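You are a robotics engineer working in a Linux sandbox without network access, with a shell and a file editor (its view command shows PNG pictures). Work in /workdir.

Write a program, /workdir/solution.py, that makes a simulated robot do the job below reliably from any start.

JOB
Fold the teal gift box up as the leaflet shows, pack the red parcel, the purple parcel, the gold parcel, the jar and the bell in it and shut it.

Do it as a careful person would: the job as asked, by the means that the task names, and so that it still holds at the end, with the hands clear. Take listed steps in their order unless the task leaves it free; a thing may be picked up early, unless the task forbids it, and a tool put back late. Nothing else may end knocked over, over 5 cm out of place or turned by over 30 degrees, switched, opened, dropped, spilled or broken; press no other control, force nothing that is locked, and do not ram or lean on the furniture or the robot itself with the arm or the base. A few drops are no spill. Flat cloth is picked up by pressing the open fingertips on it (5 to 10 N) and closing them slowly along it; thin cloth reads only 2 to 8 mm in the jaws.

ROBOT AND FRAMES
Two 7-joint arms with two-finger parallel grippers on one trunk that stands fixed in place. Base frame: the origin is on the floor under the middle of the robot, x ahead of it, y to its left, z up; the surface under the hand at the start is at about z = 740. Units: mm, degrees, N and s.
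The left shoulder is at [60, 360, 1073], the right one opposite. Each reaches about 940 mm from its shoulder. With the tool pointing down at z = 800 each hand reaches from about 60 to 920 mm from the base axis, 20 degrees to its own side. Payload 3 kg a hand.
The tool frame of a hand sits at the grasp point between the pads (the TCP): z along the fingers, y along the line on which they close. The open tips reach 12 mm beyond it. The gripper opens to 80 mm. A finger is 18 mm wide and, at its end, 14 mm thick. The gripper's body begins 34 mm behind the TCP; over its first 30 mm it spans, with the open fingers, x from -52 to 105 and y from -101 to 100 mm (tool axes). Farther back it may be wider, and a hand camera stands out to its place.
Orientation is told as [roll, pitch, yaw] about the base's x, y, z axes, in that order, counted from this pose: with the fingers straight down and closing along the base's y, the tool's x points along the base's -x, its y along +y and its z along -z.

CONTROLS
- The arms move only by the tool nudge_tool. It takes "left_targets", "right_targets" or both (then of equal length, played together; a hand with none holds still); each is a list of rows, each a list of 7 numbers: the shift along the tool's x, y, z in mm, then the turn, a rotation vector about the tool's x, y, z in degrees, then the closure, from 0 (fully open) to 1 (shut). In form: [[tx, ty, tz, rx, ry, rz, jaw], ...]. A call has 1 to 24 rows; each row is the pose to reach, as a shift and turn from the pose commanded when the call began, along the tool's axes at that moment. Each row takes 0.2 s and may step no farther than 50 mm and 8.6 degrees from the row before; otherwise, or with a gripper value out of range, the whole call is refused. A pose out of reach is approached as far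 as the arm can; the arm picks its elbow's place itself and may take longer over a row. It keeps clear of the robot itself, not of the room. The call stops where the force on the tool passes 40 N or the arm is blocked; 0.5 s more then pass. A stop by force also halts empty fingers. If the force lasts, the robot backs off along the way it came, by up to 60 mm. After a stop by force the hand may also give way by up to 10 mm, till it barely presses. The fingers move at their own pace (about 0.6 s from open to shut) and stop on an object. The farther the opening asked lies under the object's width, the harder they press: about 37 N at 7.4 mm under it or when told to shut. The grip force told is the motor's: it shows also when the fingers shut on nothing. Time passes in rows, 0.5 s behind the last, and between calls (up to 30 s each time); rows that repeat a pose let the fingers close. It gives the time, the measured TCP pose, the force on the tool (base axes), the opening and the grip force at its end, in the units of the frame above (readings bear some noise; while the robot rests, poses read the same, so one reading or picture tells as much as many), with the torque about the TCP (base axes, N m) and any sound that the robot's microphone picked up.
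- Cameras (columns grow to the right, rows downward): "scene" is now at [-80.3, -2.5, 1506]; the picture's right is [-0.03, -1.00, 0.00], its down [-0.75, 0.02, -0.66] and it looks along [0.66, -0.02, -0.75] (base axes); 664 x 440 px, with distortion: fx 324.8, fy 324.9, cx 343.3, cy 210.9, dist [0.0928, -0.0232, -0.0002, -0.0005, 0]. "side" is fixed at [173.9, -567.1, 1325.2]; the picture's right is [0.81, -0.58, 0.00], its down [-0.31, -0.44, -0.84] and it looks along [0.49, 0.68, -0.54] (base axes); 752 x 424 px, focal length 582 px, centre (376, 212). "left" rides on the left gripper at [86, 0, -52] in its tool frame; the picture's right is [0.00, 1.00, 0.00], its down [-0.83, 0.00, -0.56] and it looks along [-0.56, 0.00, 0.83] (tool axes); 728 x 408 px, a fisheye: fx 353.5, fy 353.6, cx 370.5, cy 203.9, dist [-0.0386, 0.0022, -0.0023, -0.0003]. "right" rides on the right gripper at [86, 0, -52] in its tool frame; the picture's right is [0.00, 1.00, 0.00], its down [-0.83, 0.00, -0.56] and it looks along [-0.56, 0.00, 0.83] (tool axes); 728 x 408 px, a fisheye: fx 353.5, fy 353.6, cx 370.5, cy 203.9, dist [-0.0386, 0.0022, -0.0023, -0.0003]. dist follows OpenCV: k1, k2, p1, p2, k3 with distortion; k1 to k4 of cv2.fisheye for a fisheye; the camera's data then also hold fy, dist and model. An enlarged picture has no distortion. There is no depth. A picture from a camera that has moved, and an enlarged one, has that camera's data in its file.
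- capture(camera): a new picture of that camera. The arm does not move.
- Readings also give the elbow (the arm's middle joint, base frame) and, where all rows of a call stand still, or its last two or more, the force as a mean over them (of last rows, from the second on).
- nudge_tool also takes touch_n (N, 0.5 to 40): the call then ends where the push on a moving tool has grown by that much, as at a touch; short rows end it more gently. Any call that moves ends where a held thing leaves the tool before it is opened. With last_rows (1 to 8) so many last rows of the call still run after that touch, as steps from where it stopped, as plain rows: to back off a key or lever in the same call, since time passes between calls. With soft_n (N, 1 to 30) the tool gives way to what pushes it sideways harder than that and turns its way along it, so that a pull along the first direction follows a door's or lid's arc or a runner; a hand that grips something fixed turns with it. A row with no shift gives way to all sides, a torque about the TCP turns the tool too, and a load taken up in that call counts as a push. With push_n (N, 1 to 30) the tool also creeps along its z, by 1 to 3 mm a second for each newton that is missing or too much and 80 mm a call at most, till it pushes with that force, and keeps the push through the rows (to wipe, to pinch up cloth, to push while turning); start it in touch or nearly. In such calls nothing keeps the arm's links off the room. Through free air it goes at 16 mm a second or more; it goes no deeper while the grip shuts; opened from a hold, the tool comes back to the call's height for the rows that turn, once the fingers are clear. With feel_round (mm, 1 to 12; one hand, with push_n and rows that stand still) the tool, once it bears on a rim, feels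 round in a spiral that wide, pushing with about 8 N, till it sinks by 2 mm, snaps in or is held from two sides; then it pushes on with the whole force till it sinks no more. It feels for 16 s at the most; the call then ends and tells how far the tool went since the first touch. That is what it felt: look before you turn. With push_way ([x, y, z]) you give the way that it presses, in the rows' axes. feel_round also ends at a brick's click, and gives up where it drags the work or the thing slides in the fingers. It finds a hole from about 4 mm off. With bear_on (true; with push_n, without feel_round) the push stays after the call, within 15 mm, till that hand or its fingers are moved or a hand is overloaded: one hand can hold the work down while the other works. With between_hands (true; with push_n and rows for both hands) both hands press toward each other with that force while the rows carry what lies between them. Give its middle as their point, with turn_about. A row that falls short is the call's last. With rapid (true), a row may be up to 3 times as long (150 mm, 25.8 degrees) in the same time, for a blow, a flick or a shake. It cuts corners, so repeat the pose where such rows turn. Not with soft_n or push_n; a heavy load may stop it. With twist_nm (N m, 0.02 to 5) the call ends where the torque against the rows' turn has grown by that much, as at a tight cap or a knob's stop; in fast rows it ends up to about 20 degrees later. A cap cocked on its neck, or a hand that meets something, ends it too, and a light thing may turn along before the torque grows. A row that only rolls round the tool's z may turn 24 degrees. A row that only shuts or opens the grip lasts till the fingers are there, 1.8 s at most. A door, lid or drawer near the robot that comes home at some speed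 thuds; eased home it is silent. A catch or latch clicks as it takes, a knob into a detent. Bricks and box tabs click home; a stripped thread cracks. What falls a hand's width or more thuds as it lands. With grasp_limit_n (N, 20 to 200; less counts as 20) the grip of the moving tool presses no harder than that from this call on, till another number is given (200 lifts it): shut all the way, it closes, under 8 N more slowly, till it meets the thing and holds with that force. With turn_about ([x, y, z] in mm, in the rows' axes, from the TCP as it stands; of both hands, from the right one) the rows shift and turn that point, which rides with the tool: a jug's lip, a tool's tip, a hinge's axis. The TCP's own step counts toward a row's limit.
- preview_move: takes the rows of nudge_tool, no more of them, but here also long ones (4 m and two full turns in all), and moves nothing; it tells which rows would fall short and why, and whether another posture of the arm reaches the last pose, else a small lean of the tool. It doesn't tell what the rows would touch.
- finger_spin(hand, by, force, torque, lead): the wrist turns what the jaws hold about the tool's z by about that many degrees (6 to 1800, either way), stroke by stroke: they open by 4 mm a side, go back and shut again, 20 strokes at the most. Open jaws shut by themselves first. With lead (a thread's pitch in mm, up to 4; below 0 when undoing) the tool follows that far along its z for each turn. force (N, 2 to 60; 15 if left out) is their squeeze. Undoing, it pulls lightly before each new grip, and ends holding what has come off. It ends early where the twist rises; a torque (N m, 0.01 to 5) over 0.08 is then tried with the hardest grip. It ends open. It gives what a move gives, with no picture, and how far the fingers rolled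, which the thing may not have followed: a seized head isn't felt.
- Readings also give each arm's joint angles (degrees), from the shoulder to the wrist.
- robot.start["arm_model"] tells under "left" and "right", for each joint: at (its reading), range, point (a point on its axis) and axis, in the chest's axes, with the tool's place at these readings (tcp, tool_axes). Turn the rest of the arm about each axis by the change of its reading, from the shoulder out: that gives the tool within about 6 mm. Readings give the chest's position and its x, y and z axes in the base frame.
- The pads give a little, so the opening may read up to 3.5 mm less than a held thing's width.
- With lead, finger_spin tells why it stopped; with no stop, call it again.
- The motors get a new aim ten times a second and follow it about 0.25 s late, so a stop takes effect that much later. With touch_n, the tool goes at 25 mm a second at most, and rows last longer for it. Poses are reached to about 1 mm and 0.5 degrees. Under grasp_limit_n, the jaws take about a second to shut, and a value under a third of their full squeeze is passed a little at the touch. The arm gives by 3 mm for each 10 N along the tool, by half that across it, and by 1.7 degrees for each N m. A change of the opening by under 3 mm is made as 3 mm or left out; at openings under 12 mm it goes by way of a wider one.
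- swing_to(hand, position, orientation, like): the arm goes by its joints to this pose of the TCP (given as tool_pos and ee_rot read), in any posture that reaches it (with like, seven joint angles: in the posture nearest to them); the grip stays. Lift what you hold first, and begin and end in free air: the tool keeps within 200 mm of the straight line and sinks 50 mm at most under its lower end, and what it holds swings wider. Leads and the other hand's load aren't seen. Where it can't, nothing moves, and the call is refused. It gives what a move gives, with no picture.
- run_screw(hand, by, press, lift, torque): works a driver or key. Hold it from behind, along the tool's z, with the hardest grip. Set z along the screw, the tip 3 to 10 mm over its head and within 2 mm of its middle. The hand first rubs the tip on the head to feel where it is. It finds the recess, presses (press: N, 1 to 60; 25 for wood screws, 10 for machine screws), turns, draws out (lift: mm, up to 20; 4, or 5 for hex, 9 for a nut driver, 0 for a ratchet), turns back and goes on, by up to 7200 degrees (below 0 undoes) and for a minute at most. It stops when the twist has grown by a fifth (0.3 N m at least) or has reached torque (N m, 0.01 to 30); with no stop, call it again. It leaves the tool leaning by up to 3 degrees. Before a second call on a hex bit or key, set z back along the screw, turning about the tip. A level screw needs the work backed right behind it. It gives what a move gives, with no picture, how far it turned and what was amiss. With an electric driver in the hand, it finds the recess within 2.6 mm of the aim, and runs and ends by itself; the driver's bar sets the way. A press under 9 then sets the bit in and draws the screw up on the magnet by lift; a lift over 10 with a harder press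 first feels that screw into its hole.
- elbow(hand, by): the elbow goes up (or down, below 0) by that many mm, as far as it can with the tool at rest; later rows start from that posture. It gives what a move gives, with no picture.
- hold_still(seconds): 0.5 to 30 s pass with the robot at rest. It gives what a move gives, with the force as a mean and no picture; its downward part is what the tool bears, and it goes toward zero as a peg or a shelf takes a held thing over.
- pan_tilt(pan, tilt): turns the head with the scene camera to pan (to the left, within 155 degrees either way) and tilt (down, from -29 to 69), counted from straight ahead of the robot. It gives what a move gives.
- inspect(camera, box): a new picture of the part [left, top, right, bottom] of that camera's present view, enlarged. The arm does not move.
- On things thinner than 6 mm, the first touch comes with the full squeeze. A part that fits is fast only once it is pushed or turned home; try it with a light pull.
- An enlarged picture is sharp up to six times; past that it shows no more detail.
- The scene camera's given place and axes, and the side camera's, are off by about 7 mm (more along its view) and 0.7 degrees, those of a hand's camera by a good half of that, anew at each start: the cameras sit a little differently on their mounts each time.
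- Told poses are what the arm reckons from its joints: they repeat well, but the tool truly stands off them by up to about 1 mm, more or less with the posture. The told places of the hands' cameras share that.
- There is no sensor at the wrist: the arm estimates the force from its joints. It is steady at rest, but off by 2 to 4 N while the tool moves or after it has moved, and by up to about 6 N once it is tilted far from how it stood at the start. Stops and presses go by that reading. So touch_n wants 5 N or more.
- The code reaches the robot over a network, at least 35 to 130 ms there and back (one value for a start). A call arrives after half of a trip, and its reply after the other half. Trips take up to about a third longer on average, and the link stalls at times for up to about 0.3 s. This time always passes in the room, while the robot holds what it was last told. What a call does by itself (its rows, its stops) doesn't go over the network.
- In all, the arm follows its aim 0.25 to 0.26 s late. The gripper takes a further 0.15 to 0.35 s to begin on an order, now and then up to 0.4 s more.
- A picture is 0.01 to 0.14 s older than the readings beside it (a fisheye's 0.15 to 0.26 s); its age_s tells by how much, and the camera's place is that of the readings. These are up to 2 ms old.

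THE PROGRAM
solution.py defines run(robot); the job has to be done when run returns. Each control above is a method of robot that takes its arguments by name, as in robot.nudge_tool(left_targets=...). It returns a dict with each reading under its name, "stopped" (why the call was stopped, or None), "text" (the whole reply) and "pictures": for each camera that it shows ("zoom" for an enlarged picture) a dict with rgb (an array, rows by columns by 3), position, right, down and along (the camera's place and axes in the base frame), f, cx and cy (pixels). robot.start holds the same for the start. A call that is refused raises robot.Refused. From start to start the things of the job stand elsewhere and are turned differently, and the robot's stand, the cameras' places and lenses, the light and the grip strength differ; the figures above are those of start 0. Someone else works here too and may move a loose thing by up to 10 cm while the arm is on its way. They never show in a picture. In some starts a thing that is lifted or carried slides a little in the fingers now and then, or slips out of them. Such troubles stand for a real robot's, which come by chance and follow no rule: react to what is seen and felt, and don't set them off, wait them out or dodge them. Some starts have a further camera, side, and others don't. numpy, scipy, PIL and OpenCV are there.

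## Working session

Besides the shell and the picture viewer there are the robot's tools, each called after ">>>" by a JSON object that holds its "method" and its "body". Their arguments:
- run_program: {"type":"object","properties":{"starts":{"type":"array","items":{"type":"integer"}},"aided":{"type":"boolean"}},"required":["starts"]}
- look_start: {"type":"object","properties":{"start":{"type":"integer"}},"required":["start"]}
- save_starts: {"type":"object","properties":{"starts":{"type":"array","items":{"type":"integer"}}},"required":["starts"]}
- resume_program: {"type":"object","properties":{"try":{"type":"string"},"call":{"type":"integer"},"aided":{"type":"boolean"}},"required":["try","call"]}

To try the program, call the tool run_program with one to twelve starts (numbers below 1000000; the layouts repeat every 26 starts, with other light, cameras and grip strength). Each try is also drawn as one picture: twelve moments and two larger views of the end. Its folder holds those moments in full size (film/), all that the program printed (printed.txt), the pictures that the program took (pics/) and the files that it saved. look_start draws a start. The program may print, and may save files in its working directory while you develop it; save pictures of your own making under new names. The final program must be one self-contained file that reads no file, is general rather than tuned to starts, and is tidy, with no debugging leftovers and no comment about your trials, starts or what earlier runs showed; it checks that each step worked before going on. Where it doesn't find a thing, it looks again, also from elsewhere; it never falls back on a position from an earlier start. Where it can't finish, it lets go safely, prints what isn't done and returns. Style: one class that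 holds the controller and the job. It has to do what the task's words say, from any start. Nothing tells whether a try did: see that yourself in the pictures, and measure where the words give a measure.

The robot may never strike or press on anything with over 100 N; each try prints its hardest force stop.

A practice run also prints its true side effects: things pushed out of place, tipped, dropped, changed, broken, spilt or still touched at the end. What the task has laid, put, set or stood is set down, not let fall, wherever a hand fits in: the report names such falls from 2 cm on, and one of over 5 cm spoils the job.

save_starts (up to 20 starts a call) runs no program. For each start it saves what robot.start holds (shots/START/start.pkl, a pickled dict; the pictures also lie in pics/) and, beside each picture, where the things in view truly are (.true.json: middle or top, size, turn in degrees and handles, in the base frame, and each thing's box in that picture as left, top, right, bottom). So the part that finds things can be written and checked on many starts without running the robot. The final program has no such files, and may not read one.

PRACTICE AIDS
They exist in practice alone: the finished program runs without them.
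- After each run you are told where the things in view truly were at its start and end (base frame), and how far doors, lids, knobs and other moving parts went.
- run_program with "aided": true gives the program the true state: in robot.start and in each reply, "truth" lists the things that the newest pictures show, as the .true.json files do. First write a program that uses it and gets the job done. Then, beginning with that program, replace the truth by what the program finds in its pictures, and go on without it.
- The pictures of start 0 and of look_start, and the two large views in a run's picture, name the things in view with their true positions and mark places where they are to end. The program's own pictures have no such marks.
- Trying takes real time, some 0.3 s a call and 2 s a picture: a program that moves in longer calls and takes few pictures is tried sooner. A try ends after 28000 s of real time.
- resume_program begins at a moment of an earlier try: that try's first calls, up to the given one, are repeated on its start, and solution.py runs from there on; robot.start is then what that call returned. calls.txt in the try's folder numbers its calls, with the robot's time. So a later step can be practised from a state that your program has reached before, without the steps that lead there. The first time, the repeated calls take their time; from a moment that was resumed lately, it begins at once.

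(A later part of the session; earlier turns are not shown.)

```bash
cd /workdir; ls; wc -l src/*.py; cat src/a_head.py src/b_init.py
```

```text
__pycache__
arm.py
c2.py
c3.py
c4.py
c5.py
c6.py
can.py
dev.py
f
final.py
fold.py
lib.py
m
mock.py
p
pics
prim.py
q
runs
shots
solution.py
src
start0
tools
trace.pkl
view
  116 src/a_head.py
   20 src/b_init.py
  202 src/c_see.py
   89 src/d_table.py
  159 src/e_move.py
   83 src/f_find.py
  198 src/g_sides.py
   82 src/h_front.py
  110 src/i_lid.py
  167 src/j_pack.py
   96 src/k_shut.py
   49 src/z_run.py
 1371 total
"""Fold the teal gift box, pack five presents into it and shut it.

Lengths are in mm and angles in degrees. The box frame has its origin on the table under the
middle of the box's base, u along the front wall, v toward the lid and z up. For the work the
blank is turned so that the lid points away from the robot; u then points to the robot's right.
A waypoint is (TCP position, tool axes, jaw opening) in the base frame.
"""
import re

import cv2
import numpy as np
from scipy.optimize import least_squares, minimize
from scipy.spatial.transform import Rotation

TABLE, TABLE_THICKNESS, LEAFLET_SLOPE = 740.0, 25.0, 0.35
CELL = 4
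GRID = np.dstack(np.mgrid[100:1200:CELL, -600:900:CELL, TABLE:TABLE + 1][..., 0]).astype(float)
U, V, Z = np.eye(3)
DOWN = np.diag([-1.0, 1.0, -1.0])
HAND = {-1: 'left', 1: 'right'}
END = {-1: 'front', 1: 'back'}
SHOULDER = {-1: np.array([60.0, 360.0]), 1: np.array([60.0, -360.0])}
PARKED = {-1: np.array([480.0, 540.0, 1050.0]), 1: np.array([480.0, -540.0, 1050.0])}
TIP, PAD, VERTICAL_REACH, SWIVEL, BATCH, CARRY = 12, 9, 785, 33, 21, 56
HAND_BODY = [(x, y, z) for y in range(-100, 101, 25) for x, z in ((-19, -35), (19, -35), (-30, -100), (30, -100))]
HAND_BODY += [(x, y, z) for x in (-52, 108) for y in (-15, 15) for z in (-42, -80)]
CORNER_APPROACH = (45, 45), (10, 25), (6, 5), (6, 0)

SIDE_U, SIDE_HEIGHT, EAR_V = 121.5, 44.5, 71.0
FRONT_V, BACK_V, LID_V, FLAP_V = -74.0, 74.2, 119.3, 257.5
WING_U, WING_WIDTH = 116.4, 34.5

# Each panel: its parent and its outline on the flat blank, anticlockwise, the crease first.
PANELS = {
    'base': (None, [(-121.5, -74), (121.5, -74), (121.5, 74.2), (-121.5, 74.2)]),
    'front wall': ('base', [(121.5, -74), (-121.5, -74), (-121.5, -119), (121.5, -119)]),
    'wall top': ('front wall', [(118, -119), (-118, -119), (-118, -126), (118, -126)]),
    'inner wall': ('wall top', [(117.5, -126), (-117.5, -126), (-116, -168.5), (116, -168.5)]),
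    'back wall': ('base', [(-121, 74.2), (121, 74.2), (121, 119.3), (-121, 119.3)]),
    'lid': ('back wall', [(-116.4, 119.3), (116.4, 119.3), (116.4, 257.5), (-116.4, 257.5)]),
    'flap': ('lid', [(-110.5, 257.5), (110.5, 257.5), (99.5, 294), (-99.5, 294)]),
    'right side': ('base', [(121.5, 71), (121.5, -71), (165.7, -71), (165.7, 71)]),
    'right front ear': ('right side', [(164.5, -71), (124, -71), (124, -128.5), (154, -128.5),
                                       (164.5, -108)]),
    'right back ear': ('right side', [(124, 71), (164.5, 71), (164.5, 105), (154, 124.5),
                                      (124, 124.5)]),
    'right wing': ('lid', [(116.4, 250.5), (116.4, 126), (126, 130.5), (136, 141), (145, 153),
                           (152.5, 167), (152.5, 236)]),
}
PANELS.update({name.replace('right', 'left'): (parent.replace('right', 'left'),
                                               [(-u, v) for u, v in ring[1::-1] + ring[:1:-1]])
               for name, (parent, ring) in PANELS.items() if 'right' in name})


def check(condition, trouble):
    if not condition:
        raise RuntimeError(trouble)


def vec(*parts):
    return np.array(parts, float)


def sin(angle):
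    return np.sin(np.radians(angle))


def cos(angle):
    return np.cos(np.radians(angle))


def unit(vectors):
    return vectors / np.linalg.norm(vectors, axis=-1, keepdims=True)


def turn(axis, angle):
    return Rotation.from_rotvec(np.radians(angle) * np.asarray(axis, float)).as_matrix()


def tool(yaw, lean=0):
    """Tool axes: fingers down, leant about the jaws' line (below 0: camera down), then yawed."""
    return turn(Z, yaw) @ turn(V, lean) @ DOWN


def solid(*rings):
    """Points round a body of revolution, from (radius, height) pairs."""
    return np.array([(r * cos(a), r * sin(a), z) for r, z in rings for a in range(0, 360, 20)])


def raised(waypoint, by):
    return (waypoint[0] + by * Z, *waypoint[1:])


def patch(half_width, near, far, height):
    """Points that cover a level rectangle of the box frame."""
    return np.array([(u, v, height) for u in np.linspace(-half_width, half_width, 15)
                     for v in np.linspace(near, far, int((far - near) / 30) + 2)])


# The room that box and hands need while the tray is folded, the lid is folded and it is packed.
FOLD_ZONE = np.r_[patch(245, -115, 115, 20), patch(152, -170, 296, 0)]
LID_ZONE = np.r_[patch(135, -90, 296, 0), patch(255, 150, 290, 20)]
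PACK_ZONE = np.r_[patch(155, -80, 100, 0), patch(215, 100, 250, 30), patch(120, 200, 350, 190)]
PARCEL = np.array([(x, y, z) for x in (-49, 49) for y in (-23.5, 23.5) for z in (5, 33)], float)
# Each present: its shape; its hue, hue range and least saturation; its width where it is held,
# the fingertips' height there and the opening that holds it gently; in the box, the u
# where it comes down, the u to which it pushes, and its final u and v.
PRESENTS = {
    'red parcel': (PARCEL, (0, 22, 0.55), (50, 19, 46), (-72, -72, -72, 6)),
    'purple parcel': (PARCEL, (300, 38, 0.45), (50, 19, 46), (-4, -10, -4, 6)),
    'gold parcel': (PARCEL, (41, 18, 0.56), (50, 19, 46), (65, 35.5, 73, 6)),
    'jar': (solid((18, 2), (19.5, 30), (18, 33)), (108, 48, 0.22), (41, 17, 37), (22, 22, 22, -19)),
    'bell': (solid((19, 2), (18, 9), (14, 19), (4, 33)), (38, 18, 0.55), (12, 26, 3), (22, 22, 22, 30)),
}


class GiftBoxJob:
    """Sees the box and the presents, moves the two arms and does the job."""

    def __init__(self, robot):
        self.robot = robot
        self.state = robot.start
        self.arms = {hand: robot.start['arm_model'][name] for hand, name in HAND.items()}
        self.aim = {hand: self.measured(hand) for hand in HAND}
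        self.place = vec(0, 0, 0)
        self.angle = dict.fromkeys(PANELS, 0.0)
        self.support = {}
        self.things = {}
        self.packed = {}
        self.floor = dict.fromkeys(HAND, 1.0)
        self.overview = self.region = self.bench = self.edge = self.table_end = None
        self.mount = {camera: np.zeros(6) for camera in ('scene', 'left', 'right')}
        self.outline = {name: np.array([(u, v, 0) for u, v in ring], float)
                        for name, (_, ring) in PANELS.items()}
        self.rim = self.sample_rim()
```

```bash
cd /workdir; cat src/c_see.py src/d_table.py
```

```text
    # ------------------------------------------------------------------ cameras

    def camera(self, view):
        """A view's place and axes (as rows), corrected for how the camera sits on its mount."""
        axes = np.array([view['right'], view['down'], view['along']], float)
        error = self.mount[view['camera']]
        return view['position'] + error[:3] @ axes, turn(error[3:], -1) @ axes

    def project(self, view, points):
        origin, axes = self.camera(view)
        x, y, z = np.moveaxis((points - origin) @ axes.T, -1, 0)
        k = view.get('dist')
        if view.get('model') == 'fisheye':
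            radius = np.hypot(x, y) + 1e-9
            off = np.minimum(np.arctan2(radius, z), 1.5)
            gain = off * np.polyval([*k[::-1], 1], off * off) / radius
            x, y = x * gain, y * gain
        else:
            x, y = np.clip(np.array([x, y]) / np.maximum(z, 1), -1.4, 1.4)
            if k is not None:
                r2 = x * x + y * y
                gain = 1 + r2 * (k[0] + r2 * (k[1] + r2 * k[4]))
                x, y = (x * gain + 2 * k[2] * x * y + k[3] * (r2 + 2 * x * x),
                        y * gain + 2 * k[3] * x * y + k[2] * (r2 + 2 * y * y))
        return np.stack([view['f'] * x + view['cx'],
                         view.get('fy', view['f']) * y + view['cy']], -1)

    def sample(self, view, image, points):
        """The image's values at a two-dimensional array of points in the room."""
        pixels = self.project(view, points).astype(np.float32)
        return cv2.remap(image, pixels, None, cv2.INTER_LINEAR)

    @staticmethod
    def as_view(camera, picture):
        """A picture with its camera's name and two measures of teal: a contrast and a share."""
        red, green, blue = np.moveaxis(
            cv2.GaussianBlur(picture['rgb'].astype(np.float32), (0, 0), 0.6), -1, 0)
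        contrast = np.minimum(green, blue) - red
        return dict(picture, camera=camera, teal=np.dstack([contrast, contrast / (green + 25)]))

    def take(self, camera, points=None):
        """A new view; with points, enlarged to show just these."""
        if points is None:
            return self.as_view(camera, self.robot.capture(camera=camera)['pictures'][camera])
        pixels = self.project(self.overview, points)
        size = vec(*self.overview['rgb'].shape[1::-1])
        low, high = np.maximum(pixels.min(0) - 12, 0), np.minimum(pixels.max(0) + 12, size)
        reply = self.robot.inspect(camera=camera, box=[int(c) for c in (*low, *high)])
        return self.as_view(camera, reply['pictures']['zoom'])

    def cover(self, view, gain, bodies):
        """The sum of a gain image over the picture of some convex bodies."""
        hulls = [cv2.convexHull(np.int32(self.project(view, body) * 16)) for body in bodies]
        corners = np.vstack(hulls)[:, 0] // 16
        low = np.maximum(corners.min(0) - 2, 0)
        part = gain[low[1]:max(corners[:, 1].max() + 3, 0), low[0]:max(corners[:, 0].max() + 3, 0)]
        if not part.size:
            return 0.0
        mask = np.zeros(part.shape, np.uint8)
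        for hull in hulls:
            cv2.fillConvexPoly(mask, np.int32(hull - 16 * low), 1, shift=4)
        return float((part * mask).sum())

    @staticmethod
    def climb(score, guess, steps):
        """The (x, y, yaw) near a guess that scores best."""
        simplex = guess + np.vstack([np.zeros(3), np.diag(steps)])
        best = minimize(lambda place: -score(place), guess, method='Nelder-Mead', options=dict(
            initial_simplex=simplex, xatol=0.2, fatol=np.inf, maxfev=150))
        return best.x

    # ------------------------------------------------------------------ seeing the box

    def frames(self, place, angle):
        """For each panel, the turn and shift that take it from the flat blank into the room."""
        frames = {None: (turn(Z, place[2]), vec(place[0], place[1], TABLE + 1.5))}
        for name, (parent, _) in PANELS.items():
            axes, shift = frames[parent]
            start, end = self.outline[name][:2]
            fold = turn(unit(end - start), angle[name])
            frames[name] = axes @ fold, shift + axes @ (start - fold @ start)
        return frames

    def panels(self, place):
        frames = self.frames(place, self.angle)
        return [ring @ frames[name][0].T + frames[name][1] for name, ring in self.outline.items()]

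    def within(self, name, points):
        ring = self.outline[name]
        inward = np.cross(Z, np.roll(ring, -1, 0) - ring)
        return (points @ inward.T >= (ring * inward).sum(1)).all(-1)

    def sample_rim(self):
        """Points along the panels' edges: panel, place, outward way, and whether it is a cut."""
        rim = []
        for index, (name, ring) in enumerate(self.outline.items()):
            for start, end in zip(ring, np.roll(ring, -1, 0)):
                count = int(np.linalg.norm(end - start) / 6)
                outward = unit(np.cross(end - start, Z))
                for point in np.linspace(start, end, count + 1, endpoint=False)[1:]:
                    cut = not any(self.within(other, point + outward) for other in PANELS)
                    rim.append((index, point, outward, cut))
        return [np.array(column) for column in zip(*rim)]

    def edges(self, view, frames):
        """Where a view should show teal ending: panel, point and the way out of the teal."""
        index, flat, outward, cut = self.rim
        origin = self.camera(view)[0]
        axes, shifts = (np.array([frames[name][i] for name in PANELS])[index] for i in (0, 1))
        points = np.einsum('nij,nj->ni', axes, flat) + shifts
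        outward = np.einsum('nij,nj->ni', axes, outward)
        facing = (unit(origin - points) * axes[..., 2]).sum(1)
        points += 1.5 * np.sign(facing)[:, None] * axes[..., 2]
        back = unit(origin - points)
        across = unit(np.cross(np.cross(axes[..., 2], outward), back))
        across *= np.sign((across * outward).sum(1))[:, None]
        hidden, backed = np.zeros((2, len(points)), bool)
        for number, name in enumerate(PANELS):
            panel_axes, shift = frames[name]
            eye = (origin - shift) @ panel_axes
            for offset, flags in ((-2.0, hidden), (3.0, backed)):
                ray = (points + offset * across - origin) @ panel_axes
                reach = -eye[2] / np.where(ray[:, 2], ray[:, 2], 1e-9)
                hit = self.within(name, eye + reach[:, None] * ray) & (index != number)
                flags |= hit & (reach > 0) & ((reach < 1) | (flags is backed))
        lined = cut & ((outward * back).sum(1) > 0.4)
        seen = ~hidden & (lined | ~backed) & (abs(facing) > 0.2)
        return index[seen], points[seen], across[seen]

    def offsets(self, view, points, across, radius):
        """How far out from each point the teal truly ends; nan where it doesn't nearby."""
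        steps = np.arange(-radius - 2, radius + 2.1, 0.5)
        profile = self.sample(view, view['teal'], points[:, None] + steps[:, None] * across[:, None])
        contrast, share = np.moveaxis(profile, -1, 0)
        drop = contrast[:, 2:-6] + contrast[:, 3:-5] - contrast[:, 5:-3] - contrast[:, 6:-2]
        inner, outer = share[:, :-8], np.minimum(share[:, 7:-1], share[:, 8:])
        ends = (inner > 0.25) & (outer < np.minimum(inner - 0.2, 0.3)) & (outer != 0)
        ends[:, 1:-1] &= (drop[:, 1:-1] >= drop[:, :-2]) & (drop[:, 1:-1] > drop[:, 2:])
        ends[:, [0, -1]] = False
        best = np.where(ends, abs(steps[4:-4]), np.inf).argmin(1).clip(1, drop.shape[1] - 2)
        rows = np.arange(len(points))
        before, peak, after = (drop[rows, best + i] for i in (-1, 0, 1))
        fine = 0.25 * (after - before) / np.maximum(2 * peak - before - after, 1e-3)
        return np.where(ends[rows, best], steps[4:-4][best] + fine, np.nan)

    def moves_with(self, name):
        """For each panel, whether it turns with this panel's crease."""
        moving = {None: False}
        for other, (parent, _) in PANELS.items():
            moving[other] = other == name or moving[parent]
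        return np.array([moving[other] for other in PANELS])

    def fit(self, views, free, radii, mounts=False, ignored=()):
        """Fit the box's place, the free creases and, if asked, the cameras' mounts to the edges."""
        cameras = list(self.mount) if mounts else []
        spread = vec(50, 50, 20, *[12] * len(free), *[5, 5, 5, 0.5, 0.5, 0.5] * len(cameras))
        moved = np.r_[np.zeros(3 + len(free)), *(self.mount[camera] for camera in cameras)]
        trusted = sum(map(self.moves_with, ignored), np.zeros(len(PANELS))) == 0
        for radius in radii:
            frames = self.frames(self.place, self.angle)
            normal, pull = np.diag(spread ** -2), -moved * spread ** -2
            found, expected = np.zeros((2, len(PANELS)))
            for view in views:
                index, points, across = self.edges(view, frames)
                gap = self.offsets(view, points, across, radius)
                np.add.at(found, index, abs(gap) < 1.5)
                np.add.at(expected, index, 1)

                def swing(pivot):
                    return np.radians(np.cross(points - pivot, across))

                slopes = [across[:, :2], swing(frames[None][1])[:, 2]]
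                for name in free:
                    axes, shift = frames[name]
                    start, end = self.outline[name][:2] @ axes.T + shift
                    slopes.append(swing(start) @ unit(end - start) * self.moves_with(name)[index])
                origin, axes = self.camera(view)
                slopes += [-np.c_[across @ axes.T, swing(origin) @ axes.T] * (view['camera'] == c)
                           for c in cameras]
                slopes = np.column_stack(slopes)
                weight = np.nan_to_num(0.3 / (1 + (3 * gap / radius) ** 2) ** 2) * trusted[index]
                normal += slopes.T * weight @ slopes
                pull += slopes.T * weight @ np.nan_to_num(gap)
            step = np.linalg.solve(normal, pull)
            moved += step
            self.place = self.place + step[:3]
            for name, change in zip(free, step[3:]):
                self.angle[name] += change
            for camera, change in zip(cameras, step[3 + len(free):].reshape(-1, 6)):
                self.mount[camera] += change
        self.support = dict(zip(PANELS, found))
        return found.sum(), expected.sum()

    def search_box(self, view, guesses):
        """Move the box's place to where its shape covers the most teal."""
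        gain = np.clip((view['teal'][..., 1] - 0.22) * 8, -0.6, 1)

        def score(place):
            return self.cover(view, gain, self.panels(place))

        self.place = self.climb(score, max(guesses, key=score), (15, 15, 5))

    # ------------------------------------------------------------------ seeing the table

    def survey(self):
        """From the overview: the table's front edge, its right end and what stands in the way."""
        xs, ys = GRID[:, 0, 0], GRID[0, :, 1]
        colour = self.sample(self.overview, self.overview['rgb'], GRID).astype(np.float32)
        warmth = np.log((colour[..., 0] + 8) / (colour[..., 2] + 8))
        light = colour.mean(-1)
        near = abs(ys - self.place[1]) < 330
        beside = (abs(xs - self.place[0]) < 150)[:, None] & near & (warmth > 0.1)
        warmth -= np.median(warmth[beside])
        light /= np.median(light[beside])
        wood = (warmth > -0.18) & (light > 0.8)
        lower_rim = xs[(wood[:, near].mean(1) > 0.3).argmax()] - CELL / 2
        eye = self.camera(self.overview)[0]
        self.edge = lower_rim + (lower_rim - eye[0]) * TABLE_THICKNESS / (eye[2] - TABLE)
        top = abs(xs - self.edge - 250) < 240
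        grey = (np.median(warmth[top], 0) < -0.18) | (np.median(light[top], 0) < 0.4)
        self.table_end = ys[grey & (ys < self.place[1] - 300)].max(initial=ys[0])
        leftmost = max(panel[:, 1].max() for panel in self.panels(self.place))
        self.things['left side'] = vec(self.edge, leftmost + 520, 0), vec(900, 500, 60), 0
        paper = (warmth < -0.2) & (light > 0.8) & (self.sample(
            self.overview, self.overview['teal'], GRID)[..., 1] < 0.2)
        paper &= (abs(xs - self.edge - 450) < 150)[:, None] & (ys > self.table_end + 30)
        paper = cv2.morphologyEx(np.uint8(paper), cv2.MORPH_OPEN, np.ones((3, 3), np.uint8))
        labels = cv2.connectedComponents(paper)[1]
        ahead = labels[:, near][paper[:, near] > 0]
        if ahead.size:
            sheet = np.float32(GRID[labels == np.bincount(ahead).argmax(), :2])
            hull = cv2.approxPolyDP(cv2.convexHull(sheet), 6, True)[:, 0]
            start, end = min(zip(hull, np.roll(hull, -1, 0)), key=lambda e: e[1][1] - e[0][1])
            yaw = np.degrees(np.arctan2(end[0] - start[0], start[1] - end[1]))
            middle = (start + end) / 2 + 200 * vec(cos(yaw), sin(yaw))
            half = vec(203, np.linalg.norm(end - start) / 2 + 5, 270)
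            self.things['leaflet'] = vec(*middle, yaw), half, LEAFLET_SLOPE

    def clearance(self, points, but=()):
        """How far each point keeps from the things that stand on the table."""
        gaps = []
        for name, (place, half, slope) in self.things.items():
            if name not in but:
                local = (points - vec(*place[:2], TABLE)) @ turn(Z, place[2])
                local[..., 0] -= slope * local[..., 2]
                gaps.append((abs(local) - half).max(-1))
        return np.min(gaps, 0)

    @staticmethod
    def likeness(view, name):
        """For each pixel, 1 where it has a present's colour, 0 on a glint and -1 elsewhere."""
        hue, hue_range, least = PRESENTS[name][1]
        image = cv2.GaussianBlur(view['rgb'].astype(np.float32), (0, 0), 0.7)
        tone, saturation, _ = np.moveaxis(cv2.cvtColor(image + 3, cv2.COLOR_RGB2HSV), -1, 0)
        off = abs((tone - hue + 180) % 360 - 180)
        match = np.minimum((saturation - least) * 12, (hue_range - off) / 4)
        return np.where((image.max(-1) > 240) & (match < 0), 0, np.clip(match, -1, 1))

    @staticmethod
    def body(name, place, lift=0):
        return PRESENTS[name][0] @ turn(Z, place[2]).T + vec(*place[:2], TABLE + lift)

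    def match_present(self, name, view, gain, guesses, lift=0):
        """Where a present covers the most of its colour, and the share of it that is seen."""
        distance = np.linalg.norm(vec(*guesses[0][:2], TABLE) - view['position'])
        soft = cv2.GaussianBlur(gain, (0, 0), 2 * view['f'] / distance)

        def score(place):
            return self.cover(view, soft, [self.body(name, place, lift)])

        place = self.climb(score, self.climb(score, max(guesses, key=score), (8, 8, 12)), (2, 2, 3))
        seen, full = (self.cover(view, image, [self.body(name, place, lift)])
                      for image in (gain > 0, np.ones_like(gain)))
        return place, seen / max(full, 1)

    def search_present(self, name, view, region):
        """The likeliest place of a present in a region of the table, or None."""
        gain = self.likeness(view, name)
        if name == 'bell' and 'gold parcel' in self.things:
            hull = self.project(view, self.body('gold parcel', self.things['gold parcel'][0]))
            cv2.fillConvexPoly(gain, cv2.convexHull(np.int32(hull)), -1)
        size = int(PRESENTS[name][0][:, 0].max() * 1.6 / CELL) | 1
        plan = cv2.blur(np.maximum(self.sample(view, gain, GRID + 20 * Z), 0), (size, size))
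        x, y, _ = GRID[np.unravel_index((plan * region).argmax(), plan.shape)]
        place, share = self.match_present(name, view, gain,
                                          [vec(x, y, yaw) for yaw in range(0, 180, 15)])
        return place if share > 0.4 else None

    def note_present(self, name, place):
        self.things[name] = place, abs(PRESENTS[name][0]).max(0), 0
```

```bash
cd /workdir; cat src/e_move.py src/f_find.py
```

```text
    # ------------------------------------------------------------------ moving

    def reading(self, hand, name):
        return np.array(self.state[f'{HAND[hand]}_{name}'], float)

    def opening(self, hand):
        return float(self.reading(hand, 'gripper_width'))

    def squeeze(self, hand):
        return float(self.reading(hand, 'grip_force'))

    def measured(self, hand):
        axes = Rotation.from_euler('xyz', self.reading(hand, 'ee_rot'), degrees=True).as_matrix()
        return self.reading(hand, 'tool_pos'), axes @ DOWN, self.opening(hand)

    def at(self, point, axes, opening, way=U, reach=0, up=0):
        """The waypoint that brings a point of the hand to a point in the box frame.

        The hand's point lies `up` above the fingertips and `reach` from their middle, along
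        whichever of the tool's x and y lies nearer to `way`.
        """
        along = way @ axes[:, :2]
        index = abs(along).argmax()
        offset = np.sign(along[index]) * reach * axes[:, index] + (TIP - up) * axes[:, 2]
        box = turn(Z, self.place[2])
        return vec(*self.place[:2], TABLE) + box @ (point - offset), box @ axes, opening

    @staticmethod
    def tilt_and_yaw(hand, axes):
        """Tool axes as a tilt and a yaw, the yaw counted within that wrist's range."""
        axis = np.cross(axes[:, 2], Z)
        size = np.linalg.norm(axis)
        tilt = axis / max(size, 1e-9) * np.degrees(np.arctan2(size, -axes[2, 2]))
        level = turn(tilt, -1) @ axes @ DOWN
        least = 65 * hand - 175
        yaw = np.degrees(np.arctan2(level[1, 0], level[0, 0]))
        return vec(*tilt[:2], (yaw - least) % 360 + least)

    def between(self, hand, start, end, count):
        """Even steps from one waypoint to another; the jaws get their order at once."""
        ends = [np.r_[position, self.tilt_and_yaw(hand, axes)] for position, axes, _ in (start, end)]
        return [(part[:3], turn((*part[3:5], 0), 1) @ tool(part[5]), end[2])
                for part in np.linspace(*ends, count + 1)]

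    def rows(self, ways, step, swing):
        """The hands' ways, cut into rows that are short enough and played together."""
        rows = {hand: [self.aim[hand]] for hand in ways}
        for ends in zip(*ways.values()):
            count = 1
            for hand, end in zip(ways, ends):
                turns = Rotation.from_matrix([axes for _, axes, _ in
                                              self.between(hand, rows[hand][-1], end, 8)])
                rate = 8 * np.degrees((turns[:-1].inv() * turns[1:]).magnitude().max())
                length = np.linalg.norm(end[0] - rows[hand][-1][0])
                count = max(count, int(max(rate / swing, length / step) + 0.999))
            for hand, end in zip(ways, ends):
                rows[hand] += self.between(hand, rows[hand][-1], end, count)[1:]
        return {hand: row[1:] for hand, row in rows.items()}

    def nudge(self, rows, **options):
        targets = {}
        for hand, row in rows.items():
            origin, frame, _ = self.aim[hand]
            targets[f'{HAND[hand]}_targets'] = [
                np.r_[(position - origin) @ frame,
                      Rotation.from_matrix(frame.T @ axes).as_rotvec(degrees=True),
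                      np.clip(1 - opening / 80, 0, 1)].tolist() for position, axes, opening in row]
        self.state = self.robot.nudge_tool(**targets, **options)
        halted = self.state['stopped'] or 'short by' in self.state['text']
        for hand, row in rows.items():
            self.aim[hand] = (*self.measured(hand)[:2], row[-1][2]) if halted else row[-1]

    def move(self, ways, step=40, swing=8.2, holding=False, **options):
        """Take each hand through its waypoints, all at the same pace.

        A stop is a trouble, unless card that was only being pushed has slid off the fingers.
        """
        rows = self.rows(ways, step, swing)
        while any(rows.values()):
            batch = {hand: row[:BATCH] for hand, row in rows.items()}
            self.nudge(batch, **options)
            stop, done = self.state['stopped'], BATCH
            if stop:
                check('left the tool' in stop and not holding, stop)
                done = max(int(re.search(r'\d+|$', stop).group() or 1) - 1, 1)
            else:
                check(all(np.linalg.norm(self.aim[hand][0] - row[-1][0]) < 15
                          for hand, row in batch.items()), 'a pose is out of reach')
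            rows = self.rows({hand: row[done:] for hand, row in rows.items()}, step, swing + 0.2)

    def go(self, hand, *waypoints, **options):
        self.move({hand: waypoints}, **options)

    def wait(self, seconds):
        self.state = self.robot.hold_still(seconds=seconds)

    def rise(self, hand, height):
        position = self.aim[hand][0]
        self.go(hand, raised(self.aim[hand], max(TABLE + height - position[2], 0)))

    def set_elbow(self, hand, swivel=0):
        """Stand an elbow upright or swing it outward by an angle, while the hand stays."""
        position, axes, _ = self.aim[hand]
        arm, joints = self.arms[hand], self.reading(hand, 'joint angles')

        def misfit(angles):
            frame, shift, points = np.eye(3), vec(*self.state['chest position']), []
            for point, axis, change in zip(arm['point'], arm['axis'], angles - arm['at']):
                points.append(frame @ point + shift)
                frame = frame @ turn(axis, change)
                shift = points[-1] - frame @ point
            line = unit(points[4] - points[0])
            aside = turn(line, hand * swivel) @ unit(np.cross(line, Z))
            return np.r_[frame @ arm['tcp'] + shift - position, (points[3] - points[0]) @ aside / 5,
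                         200 * (frame @ np.transpose(arm['tool_axes']) - axes).ravel()]

        way = position[:2] - SHOULDER[hand]
        heading = hand * np.degrees(np.arctan2(way[1], way[0]))
        seed = vec(heading - 1.6 * swivel, 10 + swivel, 2 * swivel, joints[3], -swivel, 55, 0)
        seed[6] = min(range(-200, 120, 20), key=lambda roll: abs(misfit(np.r_[seed[:6], roll])).sum())
        like = least_squares(misfit, seed, bounds=np.transpose(arm['range']), max_nfev=25).x
        if abs(like - joints).max() > 12:
            orientation = Rotation.from_matrix(axes @ DOWN).as_euler('xyz', degrees=True)
            self.state = self.robot.swing_to(hand=HAND[hand], position=position.tolist(),
                                             orientation=orientation.tolist(), like=like.tolist())

    def park(self, *hands):
        """Take hands up and out of the head camera's view of the table."""
        self.move({hand: [raised(self.aim[hand], max(TABLE + 240 - self.aim[hand][0][2], 0)),
                          (PARKED[hand], tool(0), 80)] for hand in hands})
        for hand in hands:
            self.set_elbow(hand)

    def back_off(self):
        """Loosen both grips and draw the hands out of the work."""
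        for hand in HAND:
            position, axes, opening = self.measured(hand)
            if position[2] < TABLE + 280:
                loose = position + 2 * Z, axes, min(opening + 8, 80)
                self.aim[hand] = position, axes, opening
                drawn = (position - 45 * axes[:, 2] + 25 * Z, *loose[1:])
                self.nudge(self.rows({hand: [loose] * 3 + [drawn, raised(drawn, 50)]}, 20, 8))
                self.aim[hand] = self.measured(hand)

    def attempt(self, step, *arguments):
        """Run a step; if it goes wrong, say so and back off."""
        try:
            step(*arguments)
        except (RuntimeError, self.robot.Refused) as trouble:
            print(f'{step.__name__}: {trouble}')
            self.back_off()
            return False
        return True

    def insist(self, tries, step, *arguments):
        """Run a step till it works."""
        check(any(self.attempt(step, *arguments) for _ in range(tries)),
              f'{step.__name__} does not work')

    # ------------------------------------------------------------------ finding the box

    def views(self):
        """The box enlarged by the head camera, and seen by the hands that are near it."""
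        views = [self.take('scene', np.vstack(self.panels(self.place)))]
        return views + [self.take(HAND[hand]) for hand in HAND if np.linalg.norm(
            self.aim[hand][0] - vec(*self.place[:2], TABLE)) < 480]

    def find_box(self, yaws):
        """Search the whole table for the box, turned about as one of these yaws."""
        self.overview = self.take('scene')
        teal = self.sample(self.overview, self.overview['teal'], GRID)[..., 1] > 0.33
        teal = cv2.morphologyEx(np.uint8(teal), cv2.MORPH_OPEN, np.ones((5, 5), np.uint8))
        check(teal.sum() * CELL ** 2 > 8000, 'the box is not in sight')
        x, y, _ = np.median(GRID[teal > 0], 0)
        shifts = range(-90, 91, 30)
        self.search_box(self.overview, [vec(x + dx, y + dy, yaw)
                                        for dx in shifts for dy in shifts for yaw in yaws])

    def match_box(self, views, creases):
        """Fit the place, then each crease within its range; tells the share of edges found."""
        self.fit(views, [], (16, 12, 8, 5), ignored=creases)
        for name, (low, high) in creases.items():
            def support(angle):
                frames = self.frames(self.place, {**self.angle, name: angle})
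                return sum(np.nansum(1 - (self.offsets(view, *self.edges(view, frames)[1:], 3) / 3) ** 2)
                           for view in views)

            self.angle[name] = max(np.linspace(low, high, int((high - low) / 4) + 1), key=support)
        found, expected = self.fit(views, list(creases), (5, 4, 3, 3))
        return found / max(expected, 100)

    def look(self, creases=None):
        """Measure the box's place and some creases anew; tells how far the box has moved."""
        before, angle = self.place, dict(self.angle)
        share = self.match_box(self.views(), creases or {})
        if share < 0.4:
            first = self.place, self.angle
            self.place, self.angle = before, angle
            self.find_box(before[2] + np.arange(-30, 31, 10))
            second = self.match_box(self.views(), creases or {})
            if second < share:
                self.place, self.angle = first
            check(max(share, second) > 0.2, 'the box is not seen well')
        return np.linalg.norm((self.place - before) * (1, 1, 3))

    def hover(self, ways, creases=None, swivel=0):
        """Bring hands to waypoints that ways() gives, and look, till the box is found to stay."""
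        for _ in range(4):
            self.move({hand: [waypoint] * 2 for hand, waypoint in ways().items()})
            for hand in ways():
                self.set_elbow(hand, swivel)
            if self.look(creases) < 25:
                return
        check(False, 'the box keeps moving')

    @staticmethod
    def reachable(hand, point):
        """The nearest point at which that hand can point down with ease."""
        way = point[:2] - SHOULDER[hand]
        return vec(*SHOULDER[hand] + unit(way) * np.clip(np.linalg.norm(way), 350, 750), point[2])

    def calibrate(self):
        """Find the flat blank, and from its edges how the three cameras sit on their mounts."""
        self.park(*HAND)
        self.find_box(range(-180, 180, 15))
        middle = np.vstack(self.panels(self.place)).mean(0) + 260 * Z
        views = self.views()[:1]
        self.go(-1, *[(self.reachable(-1, middle), tool(20, 20), 80)] * 2)
        views.append(self.take('left'))
        self.move({hand: [(self.reachable(hand, middle + shift), tool(yaw, lean), 80)] * 2
                   for hand, shift, yaw, lean in ((-1, vec(45, 130, 0), -110, 0),
                                                  (1, vec(-30, -270, 0), 80, -8))})
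        views += [self.take('left'), self.take('right')]
        for error in self.mount.values():
            error[:] = 0
        self.fit(views, [], (24, 18, 12, 8, 6, 4, 3, 3), mounts=True)
        for view in views:
            gaps = self.offsets(view, *self.edges(view, self.frames(self.place, self.angle))[1:], 3)
            check((abs(gaps) < 1.5).mean() > 0.35, 'the views of the box disagree')
        check(all(abs(error / (20, 20, 20, 2.5, 2.5, 2.5)).max() < 1
                  for error in self.mount.values()), 'the box has moved meanwhile')
```

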